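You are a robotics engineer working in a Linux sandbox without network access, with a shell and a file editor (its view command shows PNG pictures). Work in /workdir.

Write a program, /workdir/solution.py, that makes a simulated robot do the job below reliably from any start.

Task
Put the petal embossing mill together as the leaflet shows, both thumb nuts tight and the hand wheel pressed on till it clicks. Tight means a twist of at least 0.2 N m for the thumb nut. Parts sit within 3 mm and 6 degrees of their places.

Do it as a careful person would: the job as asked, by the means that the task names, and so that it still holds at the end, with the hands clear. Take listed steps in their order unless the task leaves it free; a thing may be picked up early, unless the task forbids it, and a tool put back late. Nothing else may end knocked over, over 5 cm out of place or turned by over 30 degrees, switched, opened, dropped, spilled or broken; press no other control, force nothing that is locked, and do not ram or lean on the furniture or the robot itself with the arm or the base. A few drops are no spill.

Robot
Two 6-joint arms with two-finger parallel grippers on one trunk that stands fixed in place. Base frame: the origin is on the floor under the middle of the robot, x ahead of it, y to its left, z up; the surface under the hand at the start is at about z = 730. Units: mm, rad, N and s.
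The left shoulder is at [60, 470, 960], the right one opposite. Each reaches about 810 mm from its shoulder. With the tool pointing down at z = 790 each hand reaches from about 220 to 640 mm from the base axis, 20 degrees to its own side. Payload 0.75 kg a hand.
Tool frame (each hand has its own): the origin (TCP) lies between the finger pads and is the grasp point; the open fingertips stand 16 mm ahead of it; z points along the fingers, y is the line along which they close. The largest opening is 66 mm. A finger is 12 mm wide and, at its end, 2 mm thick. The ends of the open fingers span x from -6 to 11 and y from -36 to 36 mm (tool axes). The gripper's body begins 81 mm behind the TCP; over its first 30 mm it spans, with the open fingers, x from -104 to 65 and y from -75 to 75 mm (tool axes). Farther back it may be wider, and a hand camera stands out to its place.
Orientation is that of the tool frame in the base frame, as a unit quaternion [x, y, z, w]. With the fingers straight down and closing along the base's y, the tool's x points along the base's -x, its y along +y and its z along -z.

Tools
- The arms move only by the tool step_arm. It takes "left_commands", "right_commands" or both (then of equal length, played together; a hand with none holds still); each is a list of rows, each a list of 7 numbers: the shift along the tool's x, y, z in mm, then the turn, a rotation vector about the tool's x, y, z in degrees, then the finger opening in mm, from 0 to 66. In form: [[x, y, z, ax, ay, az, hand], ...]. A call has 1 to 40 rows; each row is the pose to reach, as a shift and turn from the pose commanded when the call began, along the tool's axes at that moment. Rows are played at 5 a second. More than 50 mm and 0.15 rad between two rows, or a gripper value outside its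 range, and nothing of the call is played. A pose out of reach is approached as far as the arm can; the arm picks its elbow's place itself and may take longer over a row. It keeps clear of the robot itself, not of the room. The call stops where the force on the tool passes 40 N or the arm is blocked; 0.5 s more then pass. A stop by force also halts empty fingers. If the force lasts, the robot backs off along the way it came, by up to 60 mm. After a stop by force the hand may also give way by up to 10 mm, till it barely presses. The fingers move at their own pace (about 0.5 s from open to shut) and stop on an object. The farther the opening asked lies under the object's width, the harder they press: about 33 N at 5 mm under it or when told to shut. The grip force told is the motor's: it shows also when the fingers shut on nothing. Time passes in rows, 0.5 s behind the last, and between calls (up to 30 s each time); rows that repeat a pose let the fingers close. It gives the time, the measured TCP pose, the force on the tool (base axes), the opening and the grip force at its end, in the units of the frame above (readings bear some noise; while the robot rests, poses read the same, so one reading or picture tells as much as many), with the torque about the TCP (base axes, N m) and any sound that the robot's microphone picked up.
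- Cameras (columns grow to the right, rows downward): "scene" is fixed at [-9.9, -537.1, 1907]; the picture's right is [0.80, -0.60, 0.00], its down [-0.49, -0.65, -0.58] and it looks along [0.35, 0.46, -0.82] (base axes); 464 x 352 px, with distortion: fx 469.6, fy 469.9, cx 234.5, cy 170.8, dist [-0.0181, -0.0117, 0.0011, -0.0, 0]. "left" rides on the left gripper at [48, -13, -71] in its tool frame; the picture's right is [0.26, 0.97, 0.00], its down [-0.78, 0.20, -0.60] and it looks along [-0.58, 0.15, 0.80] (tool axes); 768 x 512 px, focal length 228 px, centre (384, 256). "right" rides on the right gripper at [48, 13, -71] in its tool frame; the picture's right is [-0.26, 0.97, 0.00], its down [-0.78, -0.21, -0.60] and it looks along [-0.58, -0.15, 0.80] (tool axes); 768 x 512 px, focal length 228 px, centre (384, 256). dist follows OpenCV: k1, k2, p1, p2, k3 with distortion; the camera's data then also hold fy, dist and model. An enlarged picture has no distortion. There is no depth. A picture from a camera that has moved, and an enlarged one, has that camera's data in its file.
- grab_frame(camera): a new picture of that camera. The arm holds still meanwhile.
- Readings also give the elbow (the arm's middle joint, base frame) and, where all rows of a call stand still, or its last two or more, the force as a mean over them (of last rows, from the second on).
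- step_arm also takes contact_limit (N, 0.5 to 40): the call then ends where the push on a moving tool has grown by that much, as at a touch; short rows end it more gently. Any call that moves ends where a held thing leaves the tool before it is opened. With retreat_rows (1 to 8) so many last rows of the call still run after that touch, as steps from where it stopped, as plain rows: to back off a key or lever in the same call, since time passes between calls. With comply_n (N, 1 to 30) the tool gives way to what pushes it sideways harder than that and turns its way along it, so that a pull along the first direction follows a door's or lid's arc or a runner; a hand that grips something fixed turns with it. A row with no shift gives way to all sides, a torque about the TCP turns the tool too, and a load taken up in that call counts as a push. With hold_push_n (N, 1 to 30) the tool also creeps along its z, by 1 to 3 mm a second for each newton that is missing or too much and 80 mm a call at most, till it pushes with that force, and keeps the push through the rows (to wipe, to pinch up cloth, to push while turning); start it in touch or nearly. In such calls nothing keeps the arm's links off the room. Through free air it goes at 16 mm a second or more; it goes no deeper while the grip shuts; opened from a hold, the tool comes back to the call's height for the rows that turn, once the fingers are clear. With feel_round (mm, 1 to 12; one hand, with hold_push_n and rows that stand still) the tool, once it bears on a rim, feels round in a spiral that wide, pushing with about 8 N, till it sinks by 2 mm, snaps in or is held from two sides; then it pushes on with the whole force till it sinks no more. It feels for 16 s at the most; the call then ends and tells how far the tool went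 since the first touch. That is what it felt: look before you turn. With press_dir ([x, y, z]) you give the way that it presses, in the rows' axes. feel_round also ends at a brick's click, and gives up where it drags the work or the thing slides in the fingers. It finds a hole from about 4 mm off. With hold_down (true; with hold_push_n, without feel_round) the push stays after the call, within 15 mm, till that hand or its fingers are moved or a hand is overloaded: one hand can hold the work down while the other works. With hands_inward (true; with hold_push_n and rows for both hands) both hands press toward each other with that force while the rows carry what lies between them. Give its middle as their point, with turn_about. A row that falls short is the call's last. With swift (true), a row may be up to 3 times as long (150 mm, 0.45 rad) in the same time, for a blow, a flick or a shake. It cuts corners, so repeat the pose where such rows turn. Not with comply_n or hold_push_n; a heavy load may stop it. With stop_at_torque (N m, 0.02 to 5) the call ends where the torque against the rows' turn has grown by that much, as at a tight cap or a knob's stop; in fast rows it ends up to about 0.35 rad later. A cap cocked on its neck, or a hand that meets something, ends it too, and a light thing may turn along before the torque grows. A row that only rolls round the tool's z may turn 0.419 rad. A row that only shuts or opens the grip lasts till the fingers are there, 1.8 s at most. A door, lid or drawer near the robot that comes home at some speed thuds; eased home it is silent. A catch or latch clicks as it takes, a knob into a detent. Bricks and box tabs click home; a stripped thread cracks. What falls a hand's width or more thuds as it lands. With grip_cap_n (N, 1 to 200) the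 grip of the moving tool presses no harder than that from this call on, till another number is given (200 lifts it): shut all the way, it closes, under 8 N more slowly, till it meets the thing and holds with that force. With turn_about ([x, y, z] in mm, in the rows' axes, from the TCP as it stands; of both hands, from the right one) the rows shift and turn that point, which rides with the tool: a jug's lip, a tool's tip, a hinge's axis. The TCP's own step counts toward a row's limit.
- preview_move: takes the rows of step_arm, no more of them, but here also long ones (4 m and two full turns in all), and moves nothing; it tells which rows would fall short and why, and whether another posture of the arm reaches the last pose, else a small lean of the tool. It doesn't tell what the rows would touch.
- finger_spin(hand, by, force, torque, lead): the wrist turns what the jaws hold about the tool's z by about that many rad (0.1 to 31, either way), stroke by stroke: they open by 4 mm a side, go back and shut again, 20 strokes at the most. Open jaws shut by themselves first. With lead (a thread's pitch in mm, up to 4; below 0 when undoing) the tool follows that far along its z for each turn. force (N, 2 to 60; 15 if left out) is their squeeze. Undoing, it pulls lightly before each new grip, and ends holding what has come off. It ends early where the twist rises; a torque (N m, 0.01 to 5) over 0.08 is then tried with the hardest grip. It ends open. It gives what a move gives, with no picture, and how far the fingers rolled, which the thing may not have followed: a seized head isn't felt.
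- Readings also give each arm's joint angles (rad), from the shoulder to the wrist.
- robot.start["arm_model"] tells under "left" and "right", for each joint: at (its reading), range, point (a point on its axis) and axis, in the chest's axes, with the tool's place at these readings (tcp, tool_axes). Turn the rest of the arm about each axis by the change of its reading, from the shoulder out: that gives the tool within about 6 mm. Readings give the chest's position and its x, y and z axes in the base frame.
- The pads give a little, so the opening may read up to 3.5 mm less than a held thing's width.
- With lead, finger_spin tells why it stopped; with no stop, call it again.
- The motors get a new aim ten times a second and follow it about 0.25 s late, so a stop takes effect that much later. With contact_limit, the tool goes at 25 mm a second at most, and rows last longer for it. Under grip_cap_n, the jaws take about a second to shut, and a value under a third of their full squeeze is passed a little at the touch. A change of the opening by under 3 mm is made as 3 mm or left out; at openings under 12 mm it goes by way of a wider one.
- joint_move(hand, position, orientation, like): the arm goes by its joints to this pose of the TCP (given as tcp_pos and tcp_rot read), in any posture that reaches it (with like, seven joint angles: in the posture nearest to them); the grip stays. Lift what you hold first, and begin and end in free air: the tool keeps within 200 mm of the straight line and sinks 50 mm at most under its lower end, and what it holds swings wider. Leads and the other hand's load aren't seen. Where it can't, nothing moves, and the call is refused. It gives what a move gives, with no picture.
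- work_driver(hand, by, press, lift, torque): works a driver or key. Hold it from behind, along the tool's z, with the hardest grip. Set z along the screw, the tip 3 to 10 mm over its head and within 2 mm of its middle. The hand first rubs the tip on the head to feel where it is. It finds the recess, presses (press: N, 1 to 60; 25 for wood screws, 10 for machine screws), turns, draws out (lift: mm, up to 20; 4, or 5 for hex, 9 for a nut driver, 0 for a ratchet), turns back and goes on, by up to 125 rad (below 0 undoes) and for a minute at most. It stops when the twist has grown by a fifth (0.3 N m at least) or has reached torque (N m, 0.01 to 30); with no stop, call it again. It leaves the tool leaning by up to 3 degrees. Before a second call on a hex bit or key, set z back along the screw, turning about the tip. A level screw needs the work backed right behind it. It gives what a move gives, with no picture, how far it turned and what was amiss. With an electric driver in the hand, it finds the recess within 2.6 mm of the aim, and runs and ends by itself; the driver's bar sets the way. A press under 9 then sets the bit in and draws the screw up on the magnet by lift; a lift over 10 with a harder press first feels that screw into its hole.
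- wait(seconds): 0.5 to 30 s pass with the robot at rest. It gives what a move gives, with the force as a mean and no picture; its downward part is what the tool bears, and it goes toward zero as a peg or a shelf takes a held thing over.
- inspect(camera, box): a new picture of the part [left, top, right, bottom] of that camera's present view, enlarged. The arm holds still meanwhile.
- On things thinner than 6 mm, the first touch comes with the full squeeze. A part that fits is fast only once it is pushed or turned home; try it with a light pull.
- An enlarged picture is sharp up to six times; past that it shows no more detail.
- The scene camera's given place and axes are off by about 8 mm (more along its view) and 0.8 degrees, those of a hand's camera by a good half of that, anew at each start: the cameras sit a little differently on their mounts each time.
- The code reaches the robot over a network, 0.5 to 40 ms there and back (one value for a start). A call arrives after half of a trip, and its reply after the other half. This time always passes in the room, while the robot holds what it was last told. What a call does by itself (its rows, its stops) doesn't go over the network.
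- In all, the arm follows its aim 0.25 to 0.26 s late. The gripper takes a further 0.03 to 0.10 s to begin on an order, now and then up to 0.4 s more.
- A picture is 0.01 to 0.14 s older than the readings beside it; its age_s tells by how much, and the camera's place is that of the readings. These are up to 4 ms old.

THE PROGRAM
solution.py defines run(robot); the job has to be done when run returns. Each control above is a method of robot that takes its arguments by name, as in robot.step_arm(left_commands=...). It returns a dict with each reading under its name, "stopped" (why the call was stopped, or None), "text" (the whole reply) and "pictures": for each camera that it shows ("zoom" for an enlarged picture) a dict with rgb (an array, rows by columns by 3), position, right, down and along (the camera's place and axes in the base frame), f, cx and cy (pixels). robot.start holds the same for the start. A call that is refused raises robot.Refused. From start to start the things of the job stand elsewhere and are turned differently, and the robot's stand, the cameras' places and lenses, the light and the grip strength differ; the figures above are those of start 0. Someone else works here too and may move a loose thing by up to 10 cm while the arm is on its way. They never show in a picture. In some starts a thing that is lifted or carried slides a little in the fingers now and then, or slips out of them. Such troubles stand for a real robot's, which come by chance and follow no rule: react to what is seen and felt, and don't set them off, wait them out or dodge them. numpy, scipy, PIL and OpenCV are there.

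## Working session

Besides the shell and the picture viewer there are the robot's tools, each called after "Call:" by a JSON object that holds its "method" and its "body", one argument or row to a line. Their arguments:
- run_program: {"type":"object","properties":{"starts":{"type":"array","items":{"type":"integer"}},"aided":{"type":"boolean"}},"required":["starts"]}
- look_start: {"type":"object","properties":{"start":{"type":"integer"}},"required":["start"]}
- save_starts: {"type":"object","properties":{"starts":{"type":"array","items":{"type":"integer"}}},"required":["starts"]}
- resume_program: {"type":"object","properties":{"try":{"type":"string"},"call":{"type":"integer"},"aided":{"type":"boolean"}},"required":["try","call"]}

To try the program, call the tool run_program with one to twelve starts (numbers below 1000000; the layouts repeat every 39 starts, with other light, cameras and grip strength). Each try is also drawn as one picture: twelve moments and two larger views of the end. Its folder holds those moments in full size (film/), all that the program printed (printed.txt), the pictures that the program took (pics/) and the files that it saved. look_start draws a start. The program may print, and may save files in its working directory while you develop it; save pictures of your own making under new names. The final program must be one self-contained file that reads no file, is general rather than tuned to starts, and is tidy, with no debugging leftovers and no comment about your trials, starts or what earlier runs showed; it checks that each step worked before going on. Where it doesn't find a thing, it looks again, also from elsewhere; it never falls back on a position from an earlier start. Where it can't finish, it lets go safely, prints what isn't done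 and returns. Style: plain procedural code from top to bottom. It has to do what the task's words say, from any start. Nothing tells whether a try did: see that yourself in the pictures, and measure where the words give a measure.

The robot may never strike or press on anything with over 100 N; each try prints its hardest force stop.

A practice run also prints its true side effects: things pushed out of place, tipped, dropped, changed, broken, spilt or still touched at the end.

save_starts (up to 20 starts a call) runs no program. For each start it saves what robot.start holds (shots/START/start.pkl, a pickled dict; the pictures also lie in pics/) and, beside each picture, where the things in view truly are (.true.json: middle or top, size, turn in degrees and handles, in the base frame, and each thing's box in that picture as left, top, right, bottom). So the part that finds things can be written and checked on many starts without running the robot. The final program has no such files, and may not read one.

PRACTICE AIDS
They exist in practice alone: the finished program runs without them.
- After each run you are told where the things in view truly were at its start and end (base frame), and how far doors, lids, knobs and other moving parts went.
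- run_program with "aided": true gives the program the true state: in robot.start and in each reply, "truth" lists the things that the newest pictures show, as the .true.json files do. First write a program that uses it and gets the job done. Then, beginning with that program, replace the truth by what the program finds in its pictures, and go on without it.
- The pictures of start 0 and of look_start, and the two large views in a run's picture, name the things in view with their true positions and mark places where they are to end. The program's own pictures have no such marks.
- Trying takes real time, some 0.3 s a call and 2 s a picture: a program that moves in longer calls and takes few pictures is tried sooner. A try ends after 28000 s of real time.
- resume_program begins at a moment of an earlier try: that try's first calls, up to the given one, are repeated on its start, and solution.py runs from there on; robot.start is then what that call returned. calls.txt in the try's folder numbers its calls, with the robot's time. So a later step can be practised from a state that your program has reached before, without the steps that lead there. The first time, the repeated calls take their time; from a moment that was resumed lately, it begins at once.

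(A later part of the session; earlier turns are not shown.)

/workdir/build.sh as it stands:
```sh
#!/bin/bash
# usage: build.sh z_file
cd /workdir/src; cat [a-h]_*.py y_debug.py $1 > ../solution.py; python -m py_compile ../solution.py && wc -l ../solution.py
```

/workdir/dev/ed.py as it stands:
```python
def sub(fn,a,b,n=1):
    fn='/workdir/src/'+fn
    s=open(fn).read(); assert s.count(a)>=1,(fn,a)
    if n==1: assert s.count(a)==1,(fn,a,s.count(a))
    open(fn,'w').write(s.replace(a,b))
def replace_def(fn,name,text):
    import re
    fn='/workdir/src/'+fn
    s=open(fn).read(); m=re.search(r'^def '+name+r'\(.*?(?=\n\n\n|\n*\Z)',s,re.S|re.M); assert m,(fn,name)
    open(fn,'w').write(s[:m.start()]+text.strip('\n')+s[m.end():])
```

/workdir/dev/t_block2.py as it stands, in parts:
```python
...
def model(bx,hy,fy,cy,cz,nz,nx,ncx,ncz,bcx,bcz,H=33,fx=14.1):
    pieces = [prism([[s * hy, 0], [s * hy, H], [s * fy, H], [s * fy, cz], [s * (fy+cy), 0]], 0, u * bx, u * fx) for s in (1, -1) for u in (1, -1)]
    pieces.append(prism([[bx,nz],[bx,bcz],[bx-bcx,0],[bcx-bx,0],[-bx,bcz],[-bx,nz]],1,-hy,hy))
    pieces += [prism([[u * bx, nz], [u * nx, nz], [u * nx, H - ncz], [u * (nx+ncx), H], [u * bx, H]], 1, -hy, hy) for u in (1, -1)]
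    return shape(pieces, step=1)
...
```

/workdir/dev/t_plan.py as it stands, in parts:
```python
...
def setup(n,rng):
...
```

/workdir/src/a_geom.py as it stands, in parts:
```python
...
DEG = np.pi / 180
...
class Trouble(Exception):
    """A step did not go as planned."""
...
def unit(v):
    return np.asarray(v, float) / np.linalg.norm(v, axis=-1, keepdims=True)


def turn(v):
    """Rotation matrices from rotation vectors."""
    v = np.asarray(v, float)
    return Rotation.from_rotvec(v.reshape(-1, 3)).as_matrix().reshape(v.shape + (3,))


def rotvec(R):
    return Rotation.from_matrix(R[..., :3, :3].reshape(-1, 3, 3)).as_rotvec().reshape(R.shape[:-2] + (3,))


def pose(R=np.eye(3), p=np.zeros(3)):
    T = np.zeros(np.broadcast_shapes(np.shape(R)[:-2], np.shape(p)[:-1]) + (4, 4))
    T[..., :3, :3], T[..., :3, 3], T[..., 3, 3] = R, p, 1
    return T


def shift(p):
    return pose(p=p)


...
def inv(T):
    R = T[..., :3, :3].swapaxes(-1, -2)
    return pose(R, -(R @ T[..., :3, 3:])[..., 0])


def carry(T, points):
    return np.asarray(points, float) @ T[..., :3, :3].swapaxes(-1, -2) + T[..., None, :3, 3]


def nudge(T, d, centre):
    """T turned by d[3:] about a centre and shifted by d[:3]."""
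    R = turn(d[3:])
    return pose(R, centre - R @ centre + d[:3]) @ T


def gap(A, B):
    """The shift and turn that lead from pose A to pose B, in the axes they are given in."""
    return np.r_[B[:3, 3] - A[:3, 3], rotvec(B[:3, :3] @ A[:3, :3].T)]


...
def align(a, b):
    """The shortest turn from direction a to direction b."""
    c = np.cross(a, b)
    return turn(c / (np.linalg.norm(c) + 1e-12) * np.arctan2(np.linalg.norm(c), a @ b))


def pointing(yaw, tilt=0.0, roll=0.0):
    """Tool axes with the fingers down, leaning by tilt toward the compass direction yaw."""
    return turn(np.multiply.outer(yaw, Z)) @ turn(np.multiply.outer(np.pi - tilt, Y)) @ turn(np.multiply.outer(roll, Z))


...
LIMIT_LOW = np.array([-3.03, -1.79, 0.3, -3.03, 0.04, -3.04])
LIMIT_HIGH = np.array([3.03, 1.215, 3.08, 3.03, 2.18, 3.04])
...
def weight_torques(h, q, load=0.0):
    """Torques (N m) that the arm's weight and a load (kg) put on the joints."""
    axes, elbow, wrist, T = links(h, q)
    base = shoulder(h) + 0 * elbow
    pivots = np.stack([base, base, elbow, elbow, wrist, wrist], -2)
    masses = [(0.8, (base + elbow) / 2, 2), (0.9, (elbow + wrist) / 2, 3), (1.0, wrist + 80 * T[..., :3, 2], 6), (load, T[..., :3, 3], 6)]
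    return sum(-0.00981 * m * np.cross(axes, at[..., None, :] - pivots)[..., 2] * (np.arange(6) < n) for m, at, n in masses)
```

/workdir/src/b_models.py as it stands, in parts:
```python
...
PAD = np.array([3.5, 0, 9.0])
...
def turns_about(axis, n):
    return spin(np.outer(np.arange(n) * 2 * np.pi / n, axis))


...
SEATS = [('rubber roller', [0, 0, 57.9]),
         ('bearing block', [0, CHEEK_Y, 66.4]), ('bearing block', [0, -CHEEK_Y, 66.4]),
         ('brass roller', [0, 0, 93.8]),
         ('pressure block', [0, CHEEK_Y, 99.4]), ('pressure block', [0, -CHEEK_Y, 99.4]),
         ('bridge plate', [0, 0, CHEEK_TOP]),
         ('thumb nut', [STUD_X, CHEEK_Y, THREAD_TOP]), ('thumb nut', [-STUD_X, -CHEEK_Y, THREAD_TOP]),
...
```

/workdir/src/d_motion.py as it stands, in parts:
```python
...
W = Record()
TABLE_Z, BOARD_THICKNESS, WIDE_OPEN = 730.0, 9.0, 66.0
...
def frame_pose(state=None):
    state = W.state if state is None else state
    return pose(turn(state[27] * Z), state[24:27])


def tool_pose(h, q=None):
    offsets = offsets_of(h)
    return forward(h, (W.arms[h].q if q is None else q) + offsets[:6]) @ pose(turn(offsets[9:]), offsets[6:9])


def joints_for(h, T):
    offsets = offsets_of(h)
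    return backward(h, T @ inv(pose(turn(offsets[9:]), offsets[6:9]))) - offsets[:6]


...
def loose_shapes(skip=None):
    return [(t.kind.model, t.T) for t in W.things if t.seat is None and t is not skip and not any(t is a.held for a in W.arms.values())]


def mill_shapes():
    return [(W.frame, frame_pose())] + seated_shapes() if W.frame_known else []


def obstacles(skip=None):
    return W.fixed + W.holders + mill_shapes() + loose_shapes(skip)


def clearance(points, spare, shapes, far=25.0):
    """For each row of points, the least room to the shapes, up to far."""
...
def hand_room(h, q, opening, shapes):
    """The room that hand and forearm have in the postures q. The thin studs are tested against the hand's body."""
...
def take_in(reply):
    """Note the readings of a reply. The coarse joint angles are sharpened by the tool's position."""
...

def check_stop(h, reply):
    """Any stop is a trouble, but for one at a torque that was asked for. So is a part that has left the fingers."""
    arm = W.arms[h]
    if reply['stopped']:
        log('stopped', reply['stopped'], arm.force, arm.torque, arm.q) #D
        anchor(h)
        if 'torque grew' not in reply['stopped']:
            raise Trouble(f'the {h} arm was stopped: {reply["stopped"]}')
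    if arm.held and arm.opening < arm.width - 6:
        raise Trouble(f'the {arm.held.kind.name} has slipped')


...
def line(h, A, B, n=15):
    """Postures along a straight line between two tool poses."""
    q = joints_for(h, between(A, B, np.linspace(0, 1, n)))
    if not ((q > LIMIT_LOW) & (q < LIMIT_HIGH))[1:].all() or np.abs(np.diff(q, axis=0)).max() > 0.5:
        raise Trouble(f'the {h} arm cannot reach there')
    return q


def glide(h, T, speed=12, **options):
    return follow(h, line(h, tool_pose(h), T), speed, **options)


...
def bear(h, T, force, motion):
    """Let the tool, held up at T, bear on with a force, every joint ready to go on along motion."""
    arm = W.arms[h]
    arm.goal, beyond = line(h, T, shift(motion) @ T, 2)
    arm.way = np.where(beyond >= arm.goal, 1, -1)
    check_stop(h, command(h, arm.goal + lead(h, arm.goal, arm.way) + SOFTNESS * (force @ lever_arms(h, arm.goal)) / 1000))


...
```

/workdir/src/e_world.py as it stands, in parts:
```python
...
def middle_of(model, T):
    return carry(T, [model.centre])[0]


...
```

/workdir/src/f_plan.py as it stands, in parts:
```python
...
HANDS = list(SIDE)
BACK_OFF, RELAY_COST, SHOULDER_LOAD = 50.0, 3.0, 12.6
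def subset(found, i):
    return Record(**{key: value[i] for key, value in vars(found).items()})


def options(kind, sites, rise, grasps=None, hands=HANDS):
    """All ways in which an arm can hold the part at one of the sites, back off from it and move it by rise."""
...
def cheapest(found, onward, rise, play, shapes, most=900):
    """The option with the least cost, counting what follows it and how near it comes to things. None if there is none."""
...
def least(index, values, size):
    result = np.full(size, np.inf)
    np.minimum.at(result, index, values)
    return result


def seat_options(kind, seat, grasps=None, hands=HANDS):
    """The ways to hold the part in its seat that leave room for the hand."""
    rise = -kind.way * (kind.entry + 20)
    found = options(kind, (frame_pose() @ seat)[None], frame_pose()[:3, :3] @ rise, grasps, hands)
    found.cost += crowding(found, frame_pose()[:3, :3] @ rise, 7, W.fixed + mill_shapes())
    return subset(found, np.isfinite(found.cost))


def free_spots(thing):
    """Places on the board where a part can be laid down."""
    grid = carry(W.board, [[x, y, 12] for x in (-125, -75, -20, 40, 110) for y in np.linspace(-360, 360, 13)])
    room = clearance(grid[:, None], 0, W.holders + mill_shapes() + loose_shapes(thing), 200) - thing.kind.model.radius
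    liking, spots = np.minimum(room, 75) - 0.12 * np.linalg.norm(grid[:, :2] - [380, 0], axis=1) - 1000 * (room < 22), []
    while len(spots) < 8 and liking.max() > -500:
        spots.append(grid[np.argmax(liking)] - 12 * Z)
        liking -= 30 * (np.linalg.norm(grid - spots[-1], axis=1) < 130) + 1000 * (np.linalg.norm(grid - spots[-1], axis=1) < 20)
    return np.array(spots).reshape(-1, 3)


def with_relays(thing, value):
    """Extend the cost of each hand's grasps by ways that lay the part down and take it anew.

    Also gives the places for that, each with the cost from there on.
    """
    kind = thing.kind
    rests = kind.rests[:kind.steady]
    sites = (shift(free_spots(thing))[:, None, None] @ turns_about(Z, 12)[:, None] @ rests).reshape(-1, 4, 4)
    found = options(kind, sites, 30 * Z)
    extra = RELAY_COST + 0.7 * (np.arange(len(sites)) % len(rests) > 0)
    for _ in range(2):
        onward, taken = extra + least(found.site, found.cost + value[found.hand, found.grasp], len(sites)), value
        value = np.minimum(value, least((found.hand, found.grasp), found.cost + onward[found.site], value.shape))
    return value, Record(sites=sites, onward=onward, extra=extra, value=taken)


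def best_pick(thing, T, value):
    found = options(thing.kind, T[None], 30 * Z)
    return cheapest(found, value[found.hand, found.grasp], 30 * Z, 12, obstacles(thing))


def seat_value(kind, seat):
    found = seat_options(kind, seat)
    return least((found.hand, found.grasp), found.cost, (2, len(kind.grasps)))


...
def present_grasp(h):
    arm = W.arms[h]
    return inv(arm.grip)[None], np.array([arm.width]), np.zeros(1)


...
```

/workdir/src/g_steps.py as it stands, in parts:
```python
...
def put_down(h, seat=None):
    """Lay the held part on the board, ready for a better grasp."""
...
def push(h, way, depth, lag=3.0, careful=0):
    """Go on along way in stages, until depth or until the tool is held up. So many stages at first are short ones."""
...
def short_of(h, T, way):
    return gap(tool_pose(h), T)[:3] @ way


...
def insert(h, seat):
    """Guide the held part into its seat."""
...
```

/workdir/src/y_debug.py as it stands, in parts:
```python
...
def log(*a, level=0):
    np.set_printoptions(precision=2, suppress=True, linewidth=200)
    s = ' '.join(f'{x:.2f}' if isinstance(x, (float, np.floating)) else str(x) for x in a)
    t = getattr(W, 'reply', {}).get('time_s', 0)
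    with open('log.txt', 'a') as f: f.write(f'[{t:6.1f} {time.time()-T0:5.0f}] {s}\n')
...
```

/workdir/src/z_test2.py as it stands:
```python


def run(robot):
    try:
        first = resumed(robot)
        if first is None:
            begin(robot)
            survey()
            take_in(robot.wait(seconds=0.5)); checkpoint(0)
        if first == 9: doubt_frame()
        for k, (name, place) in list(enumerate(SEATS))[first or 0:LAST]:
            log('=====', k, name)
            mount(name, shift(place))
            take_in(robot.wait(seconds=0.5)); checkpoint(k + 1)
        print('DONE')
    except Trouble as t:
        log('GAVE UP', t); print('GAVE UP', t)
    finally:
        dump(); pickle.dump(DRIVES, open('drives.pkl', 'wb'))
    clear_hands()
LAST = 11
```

```bash
cd /workdir; cat src/g_steps.py; cat dev/t_plan.py; cat dev/ed.py dev/lg.sh dev/cp.py
```

```text
# ---------------------------------------------------------------- taking and laying down

ATTEMPTS, SHORT_STAGE, FIRMEST_PUSH = 4, 2.5, 32.0


def holding():
    return next((h for h, arm in W.arms.items() if arm.held), None)


def forget(thing):
    W.things = [t for t in W.things if t is not thing]


def let_go(h, play):
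    """Open the fingers by play and draw the hand back along them."""
    arm = W.arms[h]
    thing, arm.held = arm.held, None
    if thing:
        thing.T = tool_pose(h) @ arm.grip
    set_fingers(h, arm.width + play)
    glide(h, tool_pose(h) @ shift(-BACK_OFF * Z), 8)


def pick(thing, choice):
    """Take a loose part, looking at it twice on the way."""
    h, kind, arm = choice.h, thing.kind, W.arms[choice.h]
    hold, views = inv(thing.T) @ choice.T, []
    arm.fingers, arm.width = WIDE_OPEN, choice.width
    travel(h, joints_for(h, choice.T @ shift(-BACK_OFF * Z)))
    for back in (22, 12):
        before = thing.T @ shift(kind.model.centre)
        views.insert(0, look_at(h, thing))
        if not find_again(thing, views):
            forget(thing)
            glide(h, tool_pose(h) @ shift(-(BACK_OFF - 22) * (back < 22) * Z - 5 * Z))
            scan(look(h))
            raise Trouble(f'the {kind.name} is not where it was')
        moved = gap(before, thing.T @ shift(kind.model.centre))
        log(' seen again', moved[:3], moved[3:] / DEG) #D
        if np.linalg.norm(moved[:3]) > 12 or np.linalg.norm(moved[3:]) > 12 * DEG:
            raise Trouble(f'the {kind.name} lies differently now')
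        arm.fingers = min(WIDE_OPEN, choice.width + 13)
        T = thing.T @ hold
        if back == 22:
            glide(h, T @ shift(-back * Z))
    try:
        for attempt in range(3):
            arrive(h, T @ shift(-back * Z), T[:3, 2], 1.0)
            push(h, T[:3, 2], back)
            if np.linalg.norm(gap(tool_pose(h), T)[:3]) < 1.8 + attempt / 2:
                break
        set_fingers(h, 0)
        log(' gripped', arm.opening, 'of', choice.width, W.reply[h + '_finger_force']) #D
        if not -5 < arm.opening - choice.width < 2.5:
            raise Trouble(f'the fingers missed the {kind.name}')
    except Trouble:
        let_go(h, 13)
        raise
    arm.held, arm.grip = thing, inv(tool_pose(h)) @ thing.T
    off_centre = (hold @ shift(PAD))[:3, 3]
    arm.grip = shift(-carry(arm.grip, [off_centre])[0, 1] * Y) @ arm.grip
    glide(h, shift(30 * Z) @ tool_pose(h), 7)
    measure_grip(h, [look_at(h, thing)])
    return h


def measure_grip(h, views):
    """See how the held part sits between the fingers. It may have swung about the line between them."""
    arm, V = W.arms[h], views[0]
    kind, guess = arm.held.kind, V.tool @ arm.grip
    others, axes, pinch = covers(V, arm.held) + mill_shapes(), V.tool[:3, :3], carry(V.tool, [PAD])[0]
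    fits = [fit_part(views, kind, guess, belief(guess, [3, 0.8, 3], 1.5, axes), others, (4, 2.5, 1.5, 1.2))]
    for swings, reach, widths in (((0, -4, 4), 5, (4, 2.5, 1.5, 1.2)), (range(-48, 49, 6), 14, (9, 6, 4, 2.5, 1.5, 1.2))):
        swung = [nudge(guess, np.r_[0, 0, 0, a * DEG * axes[:, 1]], pinch) for a in swings]
        fits += [fit_part(views, kind, T, belief(T, [4, 1.2, 4], [2, 3, 2], axes), others, widths)
                 for T in sweep(V, kind.model, swung, reach, others, 5)]
        fit = max(fits, key=lambda f: f.evidence + 0.12 * abs(f.evidence) * (f is fits[0]))
        if fit.score > 0.62:
            break
    change = gap(arm.grip @ shift(kind.model.centre), inv(V.tool) @ fit.T @ shift(kind.model.centre)) #D
    show(V, kind.model, fit.T, others, f'grip {fit.score:.2f}'); log(' grip', fit.score, fit is fits[0], change[:3], change[3:] / DEG, 'opening', arm.opening) #D
    if fit.score > 0.35:
        arm.grip = inv(V.tool) @ fit.T


def put_down(h, seat=None):
    """Lay the held part on the board, ready for a better grasp."""
    arm = W.arms[h]
    for _ in range(3):
        choice = plan_relay(h, seat)
        site = choice.T @ arm.grip
        travel(h, joints_for(h, shift(60 * Z) @ choice.T) if in_reach(joints_for(h, shift(60 * Z) @ choice.T))
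               else joints_for(h, shift(30 * Z) @ choice.T))
        scan(look(h))
        if clearance(carry(site[None], arm.held.kind.model.skin), 0, W.holders + mill_shapes() + loose_shapes())[0] > 10:
            break
    measure_grip(h, [look_at(h, arm.held)])
    arrive(h, shift(6 * Z) @ site @ inv(arm.grip), -Z, 2.5)
    push(h, -Z, 14, 2.0)
    let_go(h, 9)


def push(h, way, depth, lag=3.0, careful=0):
    """Go on along way in stages, until depth or until the tool is held up. So many stages at first are short ones."""
    rest = depth - SHORT_STAGE * careful
    count = int(rest / 6.1) + 1
    for stage in [SHORT_STAGE] * careful + [rest / count] * count:
        if advance(h, stage * way) > lag:
            break


# ---------------------------------------------------------------- fitting parts in

def see_mill(h, seat, size):
    """Look at a seat, close up and whole. Gives the views and the frame's pose in them."""
    views = [look(h, seat, size), look(h)]
    F = sight_frame(views[::-1])
    if F is None and find_frame(views[1]):
        F = sight_frame([place_view(V) for V in views[::-1]])
    log(' frame seen', F is not None) #D
    return views, F


def share_in_view(h, q):
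    """How much of the frame the held part would leave in view in a posture."""
    arm = W.arms[h]
    V = place_view(Record(hand=h, q=q, f=arm.focal, c=np.array([384, 256]), size=np.array([768, 512]), gripper=gripper(arm.opening, 1)))
    return len(visible(V, W.frame, frame_pose(), covers(V) + seated_shapes(), 9999)) / len(W.frame.at)


def peek(h):
    """Step aside to see the frame past the held part, and come back."""
    arm, here = W.arms[h], tool_pose(h)
    shifts = np.vstack([ring(r, z, 8) for r, z in ((50, 10), (90, 25))])
    turns = np.vstack([ring(0.3, z, 4) for z in (-0.5, 0, 0.5)])
    q = joints_for(h, pose(turn(turns) @ here[:3, :3], here[:3, 3] + shifts[:, None]).reshape(-1, 4, 4))
    q = q[(strain(q) < 2) & (np.abs(q - arm.q).max(1) < 1.2)]
    q = q[free_room(h, q, arm.opening, obstacles() + W.leaflet) > 12]
    worth = np.array([share_in_view(h, p) for p in q]) - 0.02 * strain(q) - 0.02 * np.abs(q - arm.q).sum(1)
    for i in np.argsort(-worth)[:12:4]:
        travel(h, q[i])
        log(' peek', worth[i], share_in_view(h, q[i]), gap(here, tool_pose(h))) #D
        if see_mill(h, frame_pose()[:3, 3] + 80 * Z, 100)[1] is not None:
            return travel(h, joints_for(h, here))
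    raise Trouble('the frame is not to be seen')


def aim(h, seat):
    """The tool pose that has the held part in its seat, by new pictures, and whether they show more than a sliver of the frame."""
    arm = W.arms[h]
    model = arm.held.kind.model
    here, there = middle_of(model, tool_pose(h) @ arm.grip), middle_of(model, frame_pose() @ seat)
    views, F = see_mill(h, 0.7 * here + 0.3 * there, 1.3 * model.radius + 0.4 * np.linalg.norm(here - there) + 8)
    seen = F is not None
    if not seen:
        F = refine(views, W.frame, frame_pose(), belief(frame_pose(), 0.4, 0.15), covers(views[0]) + seated_shapes(), (3, 2, 1.2)).T
        log(' sliver', gap(frame_pose(), F)[:3], gap(frame_pose(), F)[3:] / DEG) #D
    measure_grip(h, views)
    show(views[0], [(model, views[0].tool @ arm.grip), (W.frame, F)], None, covers(views[0]) + mill_shapes(), 'aim') #D
    return F @ seat @ inv(arm.grip), seen


def bring(h, seat):
    """Carry the held part before its seat, and gives the seat as this grasp meets it. None if the grasp does not suit."""
    kind = W.arms[h].held.kind
    found = seat_options(kind, seat, present_grasp(h), [h])
    if not len(found.cost):
        return None
    choice = subset(found, np.argmin(found.cost))
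    log('bring', choice.cost, 'tool z', choice.T[:3, 2], 'x', choice.T[:3, 0], 'q', joints_for(h, choice.T)) #D
    travel(h, joints_for(h, shift(-(kind.entry + 20) * frame_pose()[:3, :3] @ kind.way) @ choice.T))
    return seat @ kind.same[choice.same]


def press_home(h, way):
    """Push the held part along way, harder and harder, until it clicks. Gives whether it did.

    Shoulder and elbow are left to their friction, which bears the push and would else swamp the force reading.
    """
    arm = W.arms[h]
    light, levers = arm.q + lead(h, arm.q, 0.7 * arm.way), lever_arms(h, arm.q)
    round_waist = unit(levers[:, 0])
    for force in range(4, 46, 3):
        if clicked():
            break
        check_stop(h, command(h, light + SOFTNESS * [1, 0, 0.17, 1, 1, 1] * (levers.T @ way) * force / 1000))
        log('   press', force, arm.force, 'real', -arm.force @ round_waist / (way @ round_waist), gap(tool_pose(h, arm.goal), tool_pose(h))[:3]) #D
        if -arm.force @ round_waist / (way @ round_waist) > FIRMEST_PUSH:
            break
    anchor(h)
    doubt_frame()
    return clicked()


def clicked():
    return 'snap' in W.heard or 'click' in W.heard


def short_of(h, T, way):
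    return gap(tool_pose(h), T)[:3] @ way


def coax(h, T, way, short):
    """Bear lightly on a part that is held up on its way to T and urge it to every side in turn. Gives whether it went on."""
    enough = max(short_of(h, T, way) - 3, short)
    for k in range(12):
        side = (k > 0) * (1.2 + 0.15 * k) * turn(2.4 * k * way) @ unit(np.cross(way, X))
        bear(h, shift(side - short_of(h, T, way) * way) @ T, 5 * way + side, way + side / 2)
        log('   coax', k, 'side', side, 'left', gap(tool_pose(h), T)[:3], gap(tool_pose(h), T)[3:] / DEG, 'force', W.arms[h].force) #D
        if short_of(h, T, way) < enough:
            break
    went_on = short_of(h, T, way) < enough
    bear(h, shift(-short_of(h, T, way) * way) @ T, 0 * way, way)
    return went_on


def work_in(h, T, way, short):
    """Take the tool along way until it is at most so short of T, or stuck."""
    for careful in (2, 0, 0, 0, 0, 0, 0, 0):
        push(h, way, short_of(h, T, way) + 3, careful=careful)
        if short_of(h, T, way) < short or not coax(h, T, way, short) or short_of(h, T, way) < short:
            break


def insert(h, seat):
    """Guide the held part into its seat."""
    kind, W.heard = W.arms[h].held.kind, ''
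    T, seen = aim(h, seat)
    if not seen:
        peek(h)
        T = aim(h, seat)[0]
    way = frame_pose()[:3, :3] @ kind.way
    outside = shift(-(kind.entry + 15) * way) @ T
    try:
        arrive(h, shift(-(kind.entry + 6) * way) @ T, way, 1.2)
        if kind.entry > kind.gate + 5:
            glide(h, shift(-(kind.gate + 4) * way) @ T, 7)
        for attempt in range(2):
            T = aim(h, seat)[0]
            arrive(h, shift(-kind.gate * way) @ T, way, 0.55)
            work_in(h, T, way, 1.5 + kind.snap)
            left = short_of(h, aim(h, seat)[0], way)
            log(' pushed', kind.name, 'of', kind.gate, 'left', left) #D
            if left < 2.5 + kind.snap and (not kind.snap or press_home(h, way)):
                return
            glide(h, shift(-(kind.gate + 2 - left) * way) @ tool_pose(h), 5)
        raise Trouble(f'the {kind.name} does not go in')
    except Trouble:
        glide(h, shift(short_of(h, outside, way) * way) @ tool_pose(h), 6)
        raise


def check_seat(h, thing, seat):
    """See whether a part just let go lies in its seat."""
    kind = thing.kind
    views, F = see_mill(h, middle_of(kind.model, thing.T), 1.3 * kind.model.radius + 15)
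    T = (frame_pose() if F is None else F) @ seat
    others = covers(views[0], thing) + mill_shapes()
    fit = fit_part(views, kind, T, belief(T, 2.5, 3), others)
    miss = gap(T @ shift(kind.model.centre), fit.T @ shift(kind.model.centre))
    miss[3:] -= T[:3, :3] @ kind.axis * (miss[3:] @ T[:3, :3] @ kind.axis)
    show(views[0], kind.model, fit.T, others, f'seat {fit.score:.2f}'); log(' seat', kind.name, fit.score, miss[:3], miss[3:] / DEG) #D
    thing.T = fit.T
    return fit.score > 0.4 and np.linalg.norm(miss[:3]) < 2.5 and np.linalg.norm(miss[3:]) < 5 * DEG


def recover():
    """After a trouble: a hand that has lost its part opens, and the part is to be looked for."""
    doubt_frame()
    for h, arm in W.arms.items():
        if arm.held and take_in(W.robot.wait(seconds=0.5)) and arm.opening < arm.width - 6:
            W.lost_at = middle_of(arm.held.kind.model, tool_pose(h) @ arm.grip) * [1, 1, 0] + W.board[2, 3] * Z
            forget(arm.held)
            arm.held, arm.fingers = None, WIDE_OPEN


def choose(name, seat):
    """The loose part of this kind that lies most to the seat's side."""
    if missing(name) > 0:
        search([name], [] if W.lost_at is None else [W.lost_at])
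    loose = [t for t in W.things if t.kind.name == name and t.seat is None]
    if not loose:
        raise Trouble(f'no {name} is to be found')
    return max(loose, key=lambda t: t.T[1, 3] * seat[1, 3])


def put_in(name, seat):
    """One go at bringing a part to its seat. Gives the part, or None if it was only laid down for a better grasp."""
    h = holding()
    if h is None:
        thing = choose(name, seat)
        h = pick(thing, plan_pick(thing, seat))
    thing, as_held = W.arms[h].held, bring(h, seat)
    if as_held is None:
        return put_down(h, seat)
    insert(h, as_held)
    let_go(h, 7)
    if not check_seat(h, thing, as_held):
        raise Trouble(f'the {name} does not sit right')
    return thing
import sys,re; sys.path.insert(0,'/workdir/dev')
from off import *
d=load('/workdir/runs/026_start4/state_0.pkl')
B0=W.board.copy(); fixed0,leaf0,hold0=W.fixed,W.leaflet,W.holders
rel=[(t.kind,inv(B0)@t.T) for t in W.things if t.kind.lifted]
NAMES={'brass vein roller':'brass roller'}
def setup(n,rng):
    J=json.load(open(f'/workdir/shots/{n}/pics/000_scene.true.json'))['things']
    b=[t for t in J if t['name']=='purple craft board'][0]['centre']
    B=shift([b[0],b[1],739.]); M=B@inv(B0); W.board=B
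    W.state=np.r_[np.zeros(24),b[0]+30,b[1],739,0]
    W.fixed=[fixed0[0]]+[(m,M@T) for m,T in fixed0[1:]]; W.leaflet=[(m,M@T) for m,T in leaf0]; W.holders=[(m,M@T) for m,T in hold0]
    W.things=[Record(kind=k,T=B@T,seat=None) for k,T in rel]
    for t in J:
        k=W.kinds.get(t['name'])
        if k is None or k.lifted: continue
        h=t['foot_top_z'][1]-t['foot_top_z'][0]
        r=k.rests[0] if t['tilt']<60 else min(k.rests[1:],key=lambda R:abs(np.ptp(carry(R,k.model.corners)[:,2])-h))
        T=shift([*t['centre'][:2],t['foot_top_z'][0]])@spin((t['yaw']+90)*DEG*Z)@r
        W.things.append(Record(kind=k,T=T,seat=None,tilt=t['tilt']))
    for h,a in W.arms.items(): a.held=None; a.q=home(h)
if __name__=='__main__':
  S.log=lambda *a,**k:None
  for n in map(int,sys.argv[1:]):
    setup(n,None); out=[]; t0=time.time()
    for name,place in SEATS:
        seat=shift(place); thing=choose(name,seat); at=middle_of(thing.kind.model,thing.T)[:2].round(); steps=[]
        try:
            for _ in range(4):
                c=plan_pick(thing,seat); arm=W.arms[c.h]
                arm.held,arm.grip,arm.width=thing,inv(c.T)@thing.T,c.width
                f=seat_options(thing.kind,seat,present_grasp(c.h),[c.h])
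                steps.append(f'{c.h[0]}{c.cost:.1f}')
                if len(f.cost):
                    i=np.argmin(f.cost); steps.append(f'>{f.cost[i]:.1f}/{np.arccos(-f.T[i,2,2])/DEG:.0f}d'); arm.held=None; break
                r=plan_relay(c.h,seat); thing.T=shift(-3*Z)@r.T@arm.grip; arm.held=None
            else: steps.append('LOOP')
        except Trouble as t:
            steps.append(f'FAIL {t} at {at} tilt {getattr(thing,"tilt",0)}')
            for a in W.arms.values(): a.held=None
        thing.seat=seat if name!='thumb nut' else shift((BRIDGE_TOP-THREAD_TOP)*Z)@seat
        out.append(name[:4]+':'+','.join(steps))
    print(n,W.state[24:26],f'{time.time()-t0:.0f}s',' | '.join(out),flush=True)
def sub(fn,a,b,n=1):
    fn='/workdir/src/'+fn
    s=open(fn).read(); assert s.count(a)>=1,(fn,a)
    if n==1: assert s.count(a)==1,(fn,a,s.count(a))
    open(fn,'w').write(s.replace(a,b))
def replace_def(fn,name,text):
    import re
    fn='/workdir/src/'+fn
    s=open(fn).read(); m=re.search(r'^def '+name+r'\(.*?(?=\n\n\n|\n*\Z)',s,re.S|re.M); assert m,(fn,name)
    open(fn,'w').write(s[:m.start()]+text.strip('\n')+s[m.end():])
#!/bin/bash
grep "=====\|TROUBLE\|pushed\| seat \|stopped\|plan \|gripped\|bring\|GAVE\|SOUND\|strokes\|CHECKPOINT 0" /workdir/runs/$1/log.txt | grep -v "show\|direct" | sed -e 's/np.float64//g' -e 's/  */ /g' | cut -c1-${2:-170}
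import sys,re
for run in sys.argv[1:]:
    calls=[l.split() for l in open(f'/workdir/runs/{run}/calls.txt') if l[0].isdigit()]
    for m in re.finditer(r'CHECKPOINT (\d+) time ([\d.]+)', open(f'/workdir/runs/{run}/log.txt').read()):
        print(run,'checkpoint',m[1],'call',[c[0] for c in calls if c[3]=='wait' and abs(float(c[1])-float(m[2]))<0.06])
    r=open('/workdir/dev/resume.txt').read().split()
    open('/workdir/dev/resume.txt','w').write(' '.join([run]+[x for x in r if x!=run]))
```

```bash
cd /workdir; cat > /tmp/e1.py <<'EOF'
import sys; sys.path.insert(0,'/workdir/dev')
from ed import *
replace_def('f_plan.py','free_spots','''
def free_sites(thing):
    """Poses in which a part can be laid down on the board, at a dozen well spread places, and the cost of each."""
    kind, shapes = thing.kind, W.holders + mill_shapes() + loose_shapes(thing)
    grid = carry(W.board, [[x, y, 0] for x in (-135, -105, -70, -20, 40, 110) for y in np.linspace(-360, 360, 19)])
    lying = (turns_about(Z, 12)[:, None] @ kind.rests[:kind.steady]).reshape(-1, 4, 4)
    sites = shift(grid)[:, None] @ lying
    outline = carry(sites.reshape(-1, 4, 4), kind.model.skin[::len(kind.model.skin) // 60 + 1])
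    room = clearance(outline, 0, shapes, 75.0).reshape(len(grid), -1)
    liking, chosen = room.max(1) - 0.12 * np.linalg.norm(grid[:, :2] - [380, 0], axis=1) - 1000 * (room.max(1) < 18), []
    while len(chosen) < 12 and liking.max() > -500:
        chosen.append(np.argmax(liking))
        apart = np.linalg.norm(grid - grid[chosen[-1]], axis=1)
        liking -= 30 * (apart < 110) + 1000 * (apart < 35)
    spot, way = np.nonzero(room[chosen] >= 18)
    return sites[chosen][spot, way], RELAY_COST + 0.7 * (way % kind.steady > 0) + 0.03 * np.maximum(40 - room[chosen][spot, way], 0)
''')
replace_def('f_plan.py','with_relays','''
def with_relays(thing, value):
    """Extend the cost of each hand's grasps by ways that lay the part down and take it anew.

    Also gives the places for that, each with the cost from there on.
    """
    sites, extra = free_sites(thing)
    found = options(thing.kind, sites, 30 * Z)
    for _ in range(2):
        onward, taken = extra + least(found.site, found.cost + value[found.hand, found.grasp], len(sites)), value
        value = np.minimum(value, least((found.hand, found.grasp), found.cost + onward[found.site], value.shape))
    return value, Record(sites=sites, onward=onward, extra=extra, value=taken)
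''')
replace_def('f_plan.py','plan_pick','''
def rough_grasps(thing):
    """Grasps that come askew or off centre, so that the closing fingers drag the part into line."""
    corners = carry(thing.T, thing.kind.model.corners)
    low, high = corners.min(0), corners.max(0)
    grid = np.meshgrid(np.arange(0, 360, 7.5) * DEG, np.arange(-52.5, 53, 7.5) * DEG, [0, -6, 6, -12, 12], [0, -4, 4])
    yaw, tilt, across, along = [g.ravel() for g in grid]
    R = pointing(yaw, tilt)
    pinch = (low + high) / 2 + 0.1 * (high - low) * Z + across[:, None] * R[..., 1] + along[:, None] * np.cross(R[..., 1], Z)
    spans = np.einsum('nci,ni->nc', corners[None] - pinch[:, None], R[..., 1])
    widths = 4 * np.ceil(np.abs(spans).max(1) / 2)
    costs = 0.4 * (np.ptp(spans, axis=1) - thing.kind.widths.min()) + 0.3 * np.abs(across) + 0.4 * np.abs(along)
    fitting = widths < WIDE_OPEN - 8
    return (inv(thing.T) @ pose(R, pinch) @ shift(-PAD))[fitting], widths[fitting], costs[fitting]


def plan_pick(thing, seat):
    """The grasp that leads to the seat with the least trouble. A part hemmed in gets a rough one, to bring it into the open."""
    value = seat_value(thing.kind, seat)
    choice = best_pick(thing, thing.T, value)
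    log('direct', thing.kind.name, choice and (choice.h, choice.cost), 'seat', value.min(1)) #D
    if choice is None or choice.cost > value.min() + RELAY_COST + 1.5:
        choice = best_pick(thing, thing.T, with_relays(thing, value)[0])
    rough = choice is None
    if rough:
        found = options(thing.kind, thing.T[None], 30 * Z, rough_grasps(thing))
        choice = cheapest(found, np.where(found.same == 0, 0, np.inf), 30 * Z, 9, obstacles(thing), 6000)
    if choice is None:
        raise Trouble(f'there is no way to take the {thing.kind.name}')
    choice.rough = rough
    log('pick plan', choice.h, choice.cost, 'rough', rough, 'width', choice.width, 'tool z', choice.T[:3, 2], 'x', choice.T[:3, 0], 'q', joints_for(choice.h, choice.T)) #D
    return choice
''')
EOF
python /tmp/e1.py; ./build.sh z_test2.py; cat dev/off.py | head -30
python - <<'EOF'
s=open('/workdir/dev/t_plan.py').read()
s=s.replace("""                f=seat_options(thing.kind,seat,present_grasp(c.h),[c.h])
                steps.append(f'{c.h[0]}{c.cost:.1f}')
                if len(f.cost):""","""                arm.grip=squared(arm.grip,thing.kind.model)
                f=seat_options(thing.kind,seat,present_grasp(c.h),[c.h])
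                steps.append(f'{c.h[0]}{c.cost:.1f}'+'ROUGH'*c.rough)
                if len(f.cost) and not c.rough:""")
s=s.replace("""    for name,place in SEATS:
""","""    for name,place in SEATS:
        if not any(t.kind.name==name and t.seat is None for t in W.things): out.append(name+' none'); W.things.append(Record(kind=W.kinds[name],T=None,seat=shift(place))); continue
        S.missing=lambda n:0
""")
open('/workdir/dev/t_plan.py','w').write(s)
EOF
```

```text
1958 ../solution.py
import sys,time,pickle,os; sys.path[:0]=['/workdir','/workdir/dev']
import numpy as np, solution as S
from solution import *
np.set_printoptions(precision=2,suppress=True,linewidth=200)
def load(fn):
    d=pickle.load(open(fn,'rb')); vars(W).update(d['W']); W.frame,W.kinds=frame_shape(),part_kinds()
    for t in W.things: t.kind=W.kinds[t.kind.name]
    W.reply={'time_s':0}; return d
S.log=lambda *a,**k: print(*[f'{x:.2f}' if isinstance(x,float) else x for x in a])
import glob,json
S.show=lambda *a,**k: None
OFFS={}
def getview(run,n,kept=None):
    """Rebuild view n of a run (sets W.state to that of the time)."""
    kept=kept or pickle.load(open(f'/workdir/runs/{run}/state.pkl','rb'))['kept']
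    fs=[f for f in sorted(glob.glob(f'/workdir/runs/{run}/pics/*.png'),key=lambda f:int(os.path.basename(f).split('_')[0])) if not os.path.basename(f).startswith('000')]
    k=kept[n]
    if run not in OFFS:
        F=[json.load(open(f[:-3]+'json'))['f'] for f in fs]
        OFFS[run]=max(range(-6,7),key=lambda o:sum(0<=i-o<len(F) and abs(F[i-o]-kk['f'])<1 for i,kk in enumerate(kept)))
    off=OFFS[run]
    f=fs[n-off] if n>=off else f'/workdir/runs/{run}/pics/000_{k["hand"]}.png'
    j=json.load(open(f[:-3]+'json')); assert abs(j['f']-k['f'])<1,(f,j['f'],k['f'])
    j['rgb']=cv2.imread(f)[:,:,::-1].copy()
    V=view(j,np.eye(4)); V.hand,V.tint,V.q,V.gripper,V.n=k['hand'],k['tint'],k['q'],gripper(k['opening'],1),n
    W.state=k['state'].copy(); return place_view(V)
def overlay(V,items,others=(),g=0.75):
    im=(255*(V.rgb[:,:,::-1]/255.)**g).astype(np.uint8).copy()
    for (m,U),col in zip(items,[(0,255,255),(255,0,255),(0,255,0),(0,0,255),(255,255,0)]*3):
        oth=list(others)+[o for o in items if o[1] is not U]
```

```bash
cd /workdir; cat > /tmp/e2.py <<'EOF'
import sys; sys.path.insert(0,'/workdir/dev')
from ed import *
sub('g_steps.py','''def pick(thing, choice):''','''def squared(grip, model):
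    """A part's pose in the hand once the pads have centred it and turned it square."""
    axes, centre = np.c_[grip[:3, :3], -grip[:3, :3]], middle_of(model, grip)
    return nudge(grip, np.r_[-centre[1] * Y, rotvec(align(axes[:, np.argmax(axes[1])], Y))], centre)


def pick(thing, choice):''')
sub('g_steps.py','''        if not -5 < arm.opening - choice.width < 2.5:
''','''        if not (kind.widths.min() if choice.rough else choice.width) - 5 < arm.opening < choice.width + 2.5:
''')
sub('g_steps.py','''    arm.held, arm.grip = thing, inv(tool_pose(h)) @ thing.T
    off_centre = (hold @ shift(PAD))[:3, 3]
    arm.grip = shift(-carry(arm.grip, [off_centre])[0, 1] * Y) @ arm.grip
    glide(h, shift(30 * Z) @ tool_pose(h), 7)
''','''    arm.held, arm.grip = thing, squared(inv(tool_pose(h)) @ thing.T, kind.model)
    glide(h, shift(30 * Z) @ tool_pose(h), 7)
    arm.width = min(arm.width, arm.opening + 2.5)
''')
sub('d_motion.py','''    if arm.held and arm.opening < arm.width - 6:
        raise Trouble(f'the {arm.held.kind.name} has slipped')''','''    if has_slipped(arm):
        raise Trouble(f'the {arm.held.kind.name} has slipped')''')
sub('d_motion.py','''def check_stop(h, reply):''','''def has_slipped(arm):
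    return arm.held is not None and arm.opening < arm.held.kind.widths.min() - 6


def check_stop(h, reply):''')
sub('g_steps.py','''take_in(W.robot.wait(seconds=0.5)) and arm.opening < arm.width - 6:''','''take_in(W.robot.wait(seconds=0.5)) and has_slipped(arm):''')
sub('g_steps.py','''        h = pick(thing, plan_pick(thing, seat))
''','''        choice = plan_pick(thing, seat)
        h = pick(thing, choice)
        if choice.rough:
            return put_down(h, seat)
''')
replace_def('g_steps.py','coax','''
def coax(h, T, way, short):
    """Bear lightly on a part that is held up on its way to T and urge it to every side in turn.

    Gives T moved to where the part has found its guide, or None if it stays stuck.
    """
    enough, found = max(short_of(h, T, way) - 3, short), None
    for k in range(12):
        side = (k > 0) * (1.2 + 0.15 * k) * turn(2.4 * k * way) @ unit(np.cross(way, X))
        bear(h, shift(side - short_of(h, T, way) * way) @ T, 5 * way + side, way + side / 2)
        log('   coax', k, 'side', side, 'left', gap(tool_pose(h), T)[:3], gap(tool_pose(h), T)[3:] / DEG, 'force', W.arms[h].force) #D
        if short_of(h, T, way) < enough:
            T = found = shift(0.7 * np.cross(way, np.cross(gap(T, tool_pose(h))[:3], way))) @ T
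            break
    bear(h, shift(-short_of(h, T, way) * way) @ T, 0 * way, way)
    return found
''')
replace_def('g_steps.py','work_in','''
def work_in(h, T, way, short):
    """Take the tool along way until it is at most so short of T, or stuck."""
    for count in range(12):
        push(h, way, short_of(h, T, way) + 3, careful=2 * (count == 0))
        if short_of(h, T, way) >= short:
            T = coax(h, T, way, short)
        if T is None or short_of(h, T, way) < short:
            break
''')
EOF
python /tmp/e2.py; ./build.sh z_test2.py; (timeout 560 python dev/t_plan.py 0 1 2 3 2>&1 | grep -v arccos > /tmp/p1.txt &  timeout 560 python dev/t_plan.py 5 4 10 11 2>&1 | grep -v arccos > /tmp/p2.txt; wait); cat /tmp/p1.txt /tmp/p2.txt
```

```text
1975 ../solution.py
0 [560.  30.] 17s rubb:l2.2,>1.5/33d | bear:l7.2,l1.2,>0.8/30d | bear:r2.1,>1.4/45d | bras:r5.5,>4.4/60d | pres:l2.6,>1.9/22d | pres:r5.5ROUGH,r2.0,>1.5/60d | brid:l3.3,>2.1/45d | thum:l1.4,>0.5/30d | thum:r1.4,>0.6/30d | hand:r0.6,>0.3/33d | feed:l0.8,>0.5/30d
1 [510.  80.] 41s rubb:l1.0,>0.3/21d | bear:l0.5,>0.4/8d | bear:l8.5,l2.1,>2.0/75d | bras:r4.5,l0.4,>0.3/31d | pres:l1.3,>1.0/8d | pres:r5.4,>3.3/38d | brid:l0.6,>0.4/22d | thum:l1.0,>0.1/15d | thum:l1.4,>0.3/23d | hand:r0.5,>0.3/33d | feed:r4.4,l0.3,>0.2/15d
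2 [410.  30.] 43s rubb:l0.8,>0.3/17d | bear:l3.7ROUGH,l1.8,>1.4/52d | bear:r0.8,>0.5/15d | bras:r1.2,>0.4/27d | pres:r5.8ROUGH,l1.5,>1.0/8d | pres:r2.0,>1.2/15d | brid:l0.3,>0.2/7d | thum:l0.5,>0.0/nand | thum:r1.3,>0.3/22d | hand:r0.4,>0.1/21d | feed:r0.5,>0.4/15d
3 [510.  30.] 22s rubb:l1.1,>0.4/21d | bear:l1.6,>0.8/15d | bear:r1.5,>1.1/30d | bras:r2.4,>1.6/41d | pres:l1.7,>1.3/15d | pres:r5.2ROUGH,r2.3,>1.6/37d | brid:l1.0,>0.5/37d | thum:l1.2,>0.2/23d | thum:r1.2,>0.2/23d | hand:r0.4,>0.2/21d | feed:r1.2,>0.8/37d
5 [460.  30.] 31s rubb:l1.0,>0.3/21d | bear:l0.9,>0.6/23d | bear:r0.9,>0.6/23d | bras:r1.6,>0.8/37d | pres:l1.4,>1.0/8d | pres:FAIL there is no way to take the pressure block at [554.  29.] tilt 0 | brid:l0.5,>0.3/22d | thum:l0.8,>0.1/7d | thum:r0.9,>0.3/15d | hand:r0.4,>0.2/21d | feed:r2.8,>1.4/15d
4 [410. 180.] 45s rubb:l0.7,>0.1/17d | bear:l0.6,>0.4/8d | bear:l0.5,>0.4/8d | bras:l1.9,>0.3/33d | pres:l4.3ROUGH,l8.7,l2.5,>2.4/68d | pres:r4.2,l1.2,>0.8/nand | brid:l0.2,>0.1/nand | thum:l1.1,>0.1/22d | thum:l0.5,>0.0/nand | hand:r0.6,>0.4/33d | feed:l4.1,>0.8/45d
10 [410.  30.] 40s rubb:l0.8,>0.3/17d | bear:l0.6,>0.5/15d | bear:r10.3,r2.0,>1.8/68d | bras:r1.2,>0.4/27d | pres:l1.1,>0.8/0d | pres:r4.7ROUGH,r1.3,>1.1/8d | brid:l0.3,>0.2/7d | thum:l0.5,>0.0/0d | thum:r0.7,>0.2/7d | hand:r0.4,>0.1/21d | feed:r1.2,>0.3/22d
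11 [510. 130.] 29s rubb:l0.7,>0.2/17d | bear:l0.5,>0.4/8d | bear:r4.3,l0.8,>0.6/22d | bras:r4.2,l0.7,>0.3/27d | pres:l1.3,>0.9/8d | pres:r5.6,l2.1,>1.4/22d | brid:l0.4,>0.2/15d | thum:r4.6,l0.7,>0.0/8d | thum:l1.2,>0.1/23d | hand:r0.7,>0.4/37d | feed:l0.3,>0.2/15d
```

```bash
cd /workdir; (timeout 560 python dev/t_plan.py 6 7 8 9 12 13 14 15 16 17 18 19 2>&1 | grep -v arccos > /tmp/p1.txt &) ; cat > dev/t_l5.py <<'EOF'
from t_plan import *
S.log=lambda *a,**k:None
setup(5,None)
th=[t for t in W.things if t.kind.name=='pressure block' and t.T[0,3]>540][0]
print(th.T, frame_pose()[:3,3])
for t in W.things: print(t.kind.name, middle_of(t.kind.model,t.T))
G=rough_grasps(th)
found=options(th.kind,th.T[None],30*Z,G)
print(len(G[0]),len(found.cost))
f=subset(found,found.same==0)
room=np.zeros(len(f.cost))
for hand,width in set(zip(f.hand,f.width)):
    i=np.flatnonzero((f.hand==hand)&(f.width==width)); h=HANDS[hand]
    room[i]=hand_room(h,joints_for(h,f.T[i]),min(66,width+9),obstacles(th))
for i in np.argsort(-room)[:8]: print(room[i],f.hand[i],f.width[i],f.T[i,:3,2],f.T[i,:3,0],joints_for(HANDS[f.hand[i]],f.T[i]))
# without reach limits
T=th.T@G[0]
for h in HANDS:
    q=joints_for(h,T); ok=((q>LIMIT_LOW)&(q<LIMIT_HIGH)).all(1); i=np.flatnonzero(ok)
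    room=np.concatenate([hand_room(h,q[j],45,obstacles(th)) for j in np.array_split(i,20)])
    load=weight_torques(h,q[i],0.03)[:,1]
    for k in np.argsort(-room)[:8]: print(h,room[k],G[1][i[k]],T[i[k],:3,2],T[i[k],:3,0],q[i[k]],load[k])
EOF
cd dev; python t_l5.py
```

```text
[[ -0.71  -0.71  -0.   554.  ]
 [  0.71  -0.71   0.    29.  ]
 [ -0.     0.     1.   739.  ]
 [  0.     0.     0.     1.  ]] [460.  30. 739.]
hand wheel [ 499.32 -303.43  776.94]
brass roller [ 340.27 -257.48  765.89]
bridge plate [519.44 300.64 753.66]
rubber roller [338.99 311.77 763.69]
bearing block [481.  141.  755.5]
pressure block [382. 178. 747.]
bearing block [ 469.  -352.   755.5]
pressure block [554.  29. 747.]
feed table [ 530. -123.  761.]
thumb nut [529.  192.  746.5]
thumb nut [ 401.  -338.   746.5]
8640 2118
1.0887526243859398 0 44.0 [ 0.15 -0.35 -0.92] [ 0.35 -0.85  0.38] [0.66 1.17 0.68 0.24 0.96 2.52]
-1.439369706602804 0 52.0 [ 0.19 -0.33 -0.92] [ 0.46 -0.8   0.38] [0.66 1.15 0.73 0.18 0.91 2.67]
-1.5130544792077103 0 32.0 [ 0.15 -0.35 -0.92] [ 0.35 -0.85  0.38] [0.67 1.17 0.67 0.23 0.96 2.53]
-1.5277812981560972 0 52.0 [ 0.19 -0.33 -0.92] [-0.46  0.8  -0.38] [ 0.67  1.18  0.65  0.17  0.96 -0.46]
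-2.960057284361369 0 52.0 [ 0.19 -0.33 -0.92] [ 0.46 -0.8   0.38] [0.67 1.17 0.68 0.18 0.94 2.68]
-3.0209199619451965 0 52.0 [ 0.25 -0.43 -0.87] [ 0.43 -0.75  0.5 ] [0.65 1.09 0.89 0.3  0.7  2.56]
-3.2719813129191877 0 44.0 [ 0.19 -0.46 -0.87] [ 0.33 -0.8   0.5 ] [0.64 1.11 0.84 0.38 0.77 2.39]
-3.6745098004313377 0 52.0 [ 0.25 -0.43 -0.87] [-0.43  0.75 -0.5 ] [ 0.66  1.11  0.83  0.29  0.73 -0.56]
left 1.7112632904962055 44.0 [ 0.15 -0.35 -0.92] [ 0.35 -0.85  0.38] [0.66 1.19 0.63 0.23 0.99 2.53] 11.376131072949274
left 1.0887526243859398 44.0 [ 0.15 -0.35 -0.92] [ 0.35 -0.85  0.38] [0.66 1.17 0.68 0.24 0.96 2.52] 11.313117761734171
left -0.06453355771589031 44.0 [ 0.1  -0.37 -0.92] [ 0.24 -0.89  0.38] [0.66 1.21 0.59 0.27 1.04 2.39] 11.400263119494094
left -0.9600572843614827 52.0 [ 0.19 -0.33 -0.92] [ 0.46 -0.8   0.38] [0.67 1.2  0.62 0.17 0.96 2.69] 11.405215054576171
left -1.2073479698045944 56.0 [ 0.15 -0.35 -0.92] [ 0.35 -0.85  0.38] [0.65 1.19 0.64 0.24 0.98 2.51] 11.366077478111153
left -1.2715925979380316 44.0 [ 0.1  -0.37 -0.92] [ 0.24 -0.89  0.38] [0.66 1.19 0.64 0.28 1.01 2.38] 11.342164047658876
left -1.439369706602804 52.0 [ 0.19 -0.33 -0.92] [ 0.46 -0.8   0.38] [0.66 1.15 0.73 0.18 0.91 2.67] 11.270763353760556
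left -1.4719075473938474 44.0 [ 0.15 -0.35 -0.92] [-0.35  0.85 -0.38] [ 0.66  1.2   0.6   0.23  1.01 -0.61] 11.412733389792555
right -5.524580825989666 44.0 [ 0.3   0.4  -0.87] [0.53 0.69 0.5 ] [0.78 1.21 0.63 0.1  0.78 2.95] 11.51647238693155
right -7.471225963673049 56.0 [ 0.3   0.4  -0.87] [0.53 0.69 0.5 ] [0.79 1.21 0.64 0.09 0.77 2.96] 11.502914399734014
right -7.494174106156448 48.0 [ 0.27  0.65 -0.71] [-0.27 -0.65 -0.71] [ 0.68  1.17  0.82  0.71  0.54 -1.  ] 11.347470300427831
right -7.6386750545903865 56.0 [ 0.37  0.48 -0.79] [0.48 0.63 0.61] [0.78 1.15 0.81 0.16 0.53 2.9 ] 11.359172515033176
right -7.689309497922363 36.0 [ 0.27  0.65 -0.71] [0.27 0.65 0.71] [0.69 1.15 0.89 0.76 0.5  2.09] 11.231838107366547
right -7.824608522958908 36.0 [ 0.27  0.65 -0.71] [-0.27 -0.65 -0.71] [ 0.69  1.16  0.85  0.72  0.52 -1.01] 11.301729060399019
right -8.014989386327619 36.0 [ 0.18  0.68 -0.71] [-0.18 -0.68 -0.71] [ 0.66  1.19  0.78  0.78  0.65 -1.15] 11.368528747317006
right -8.014989386327846 48.0 [ 0.18  0.68 -0.71] [-0.18 -0.68 -0.71] [ 0.65  1.21  0.73  0.76  0.67 -1.14] 11.427341927143718
```

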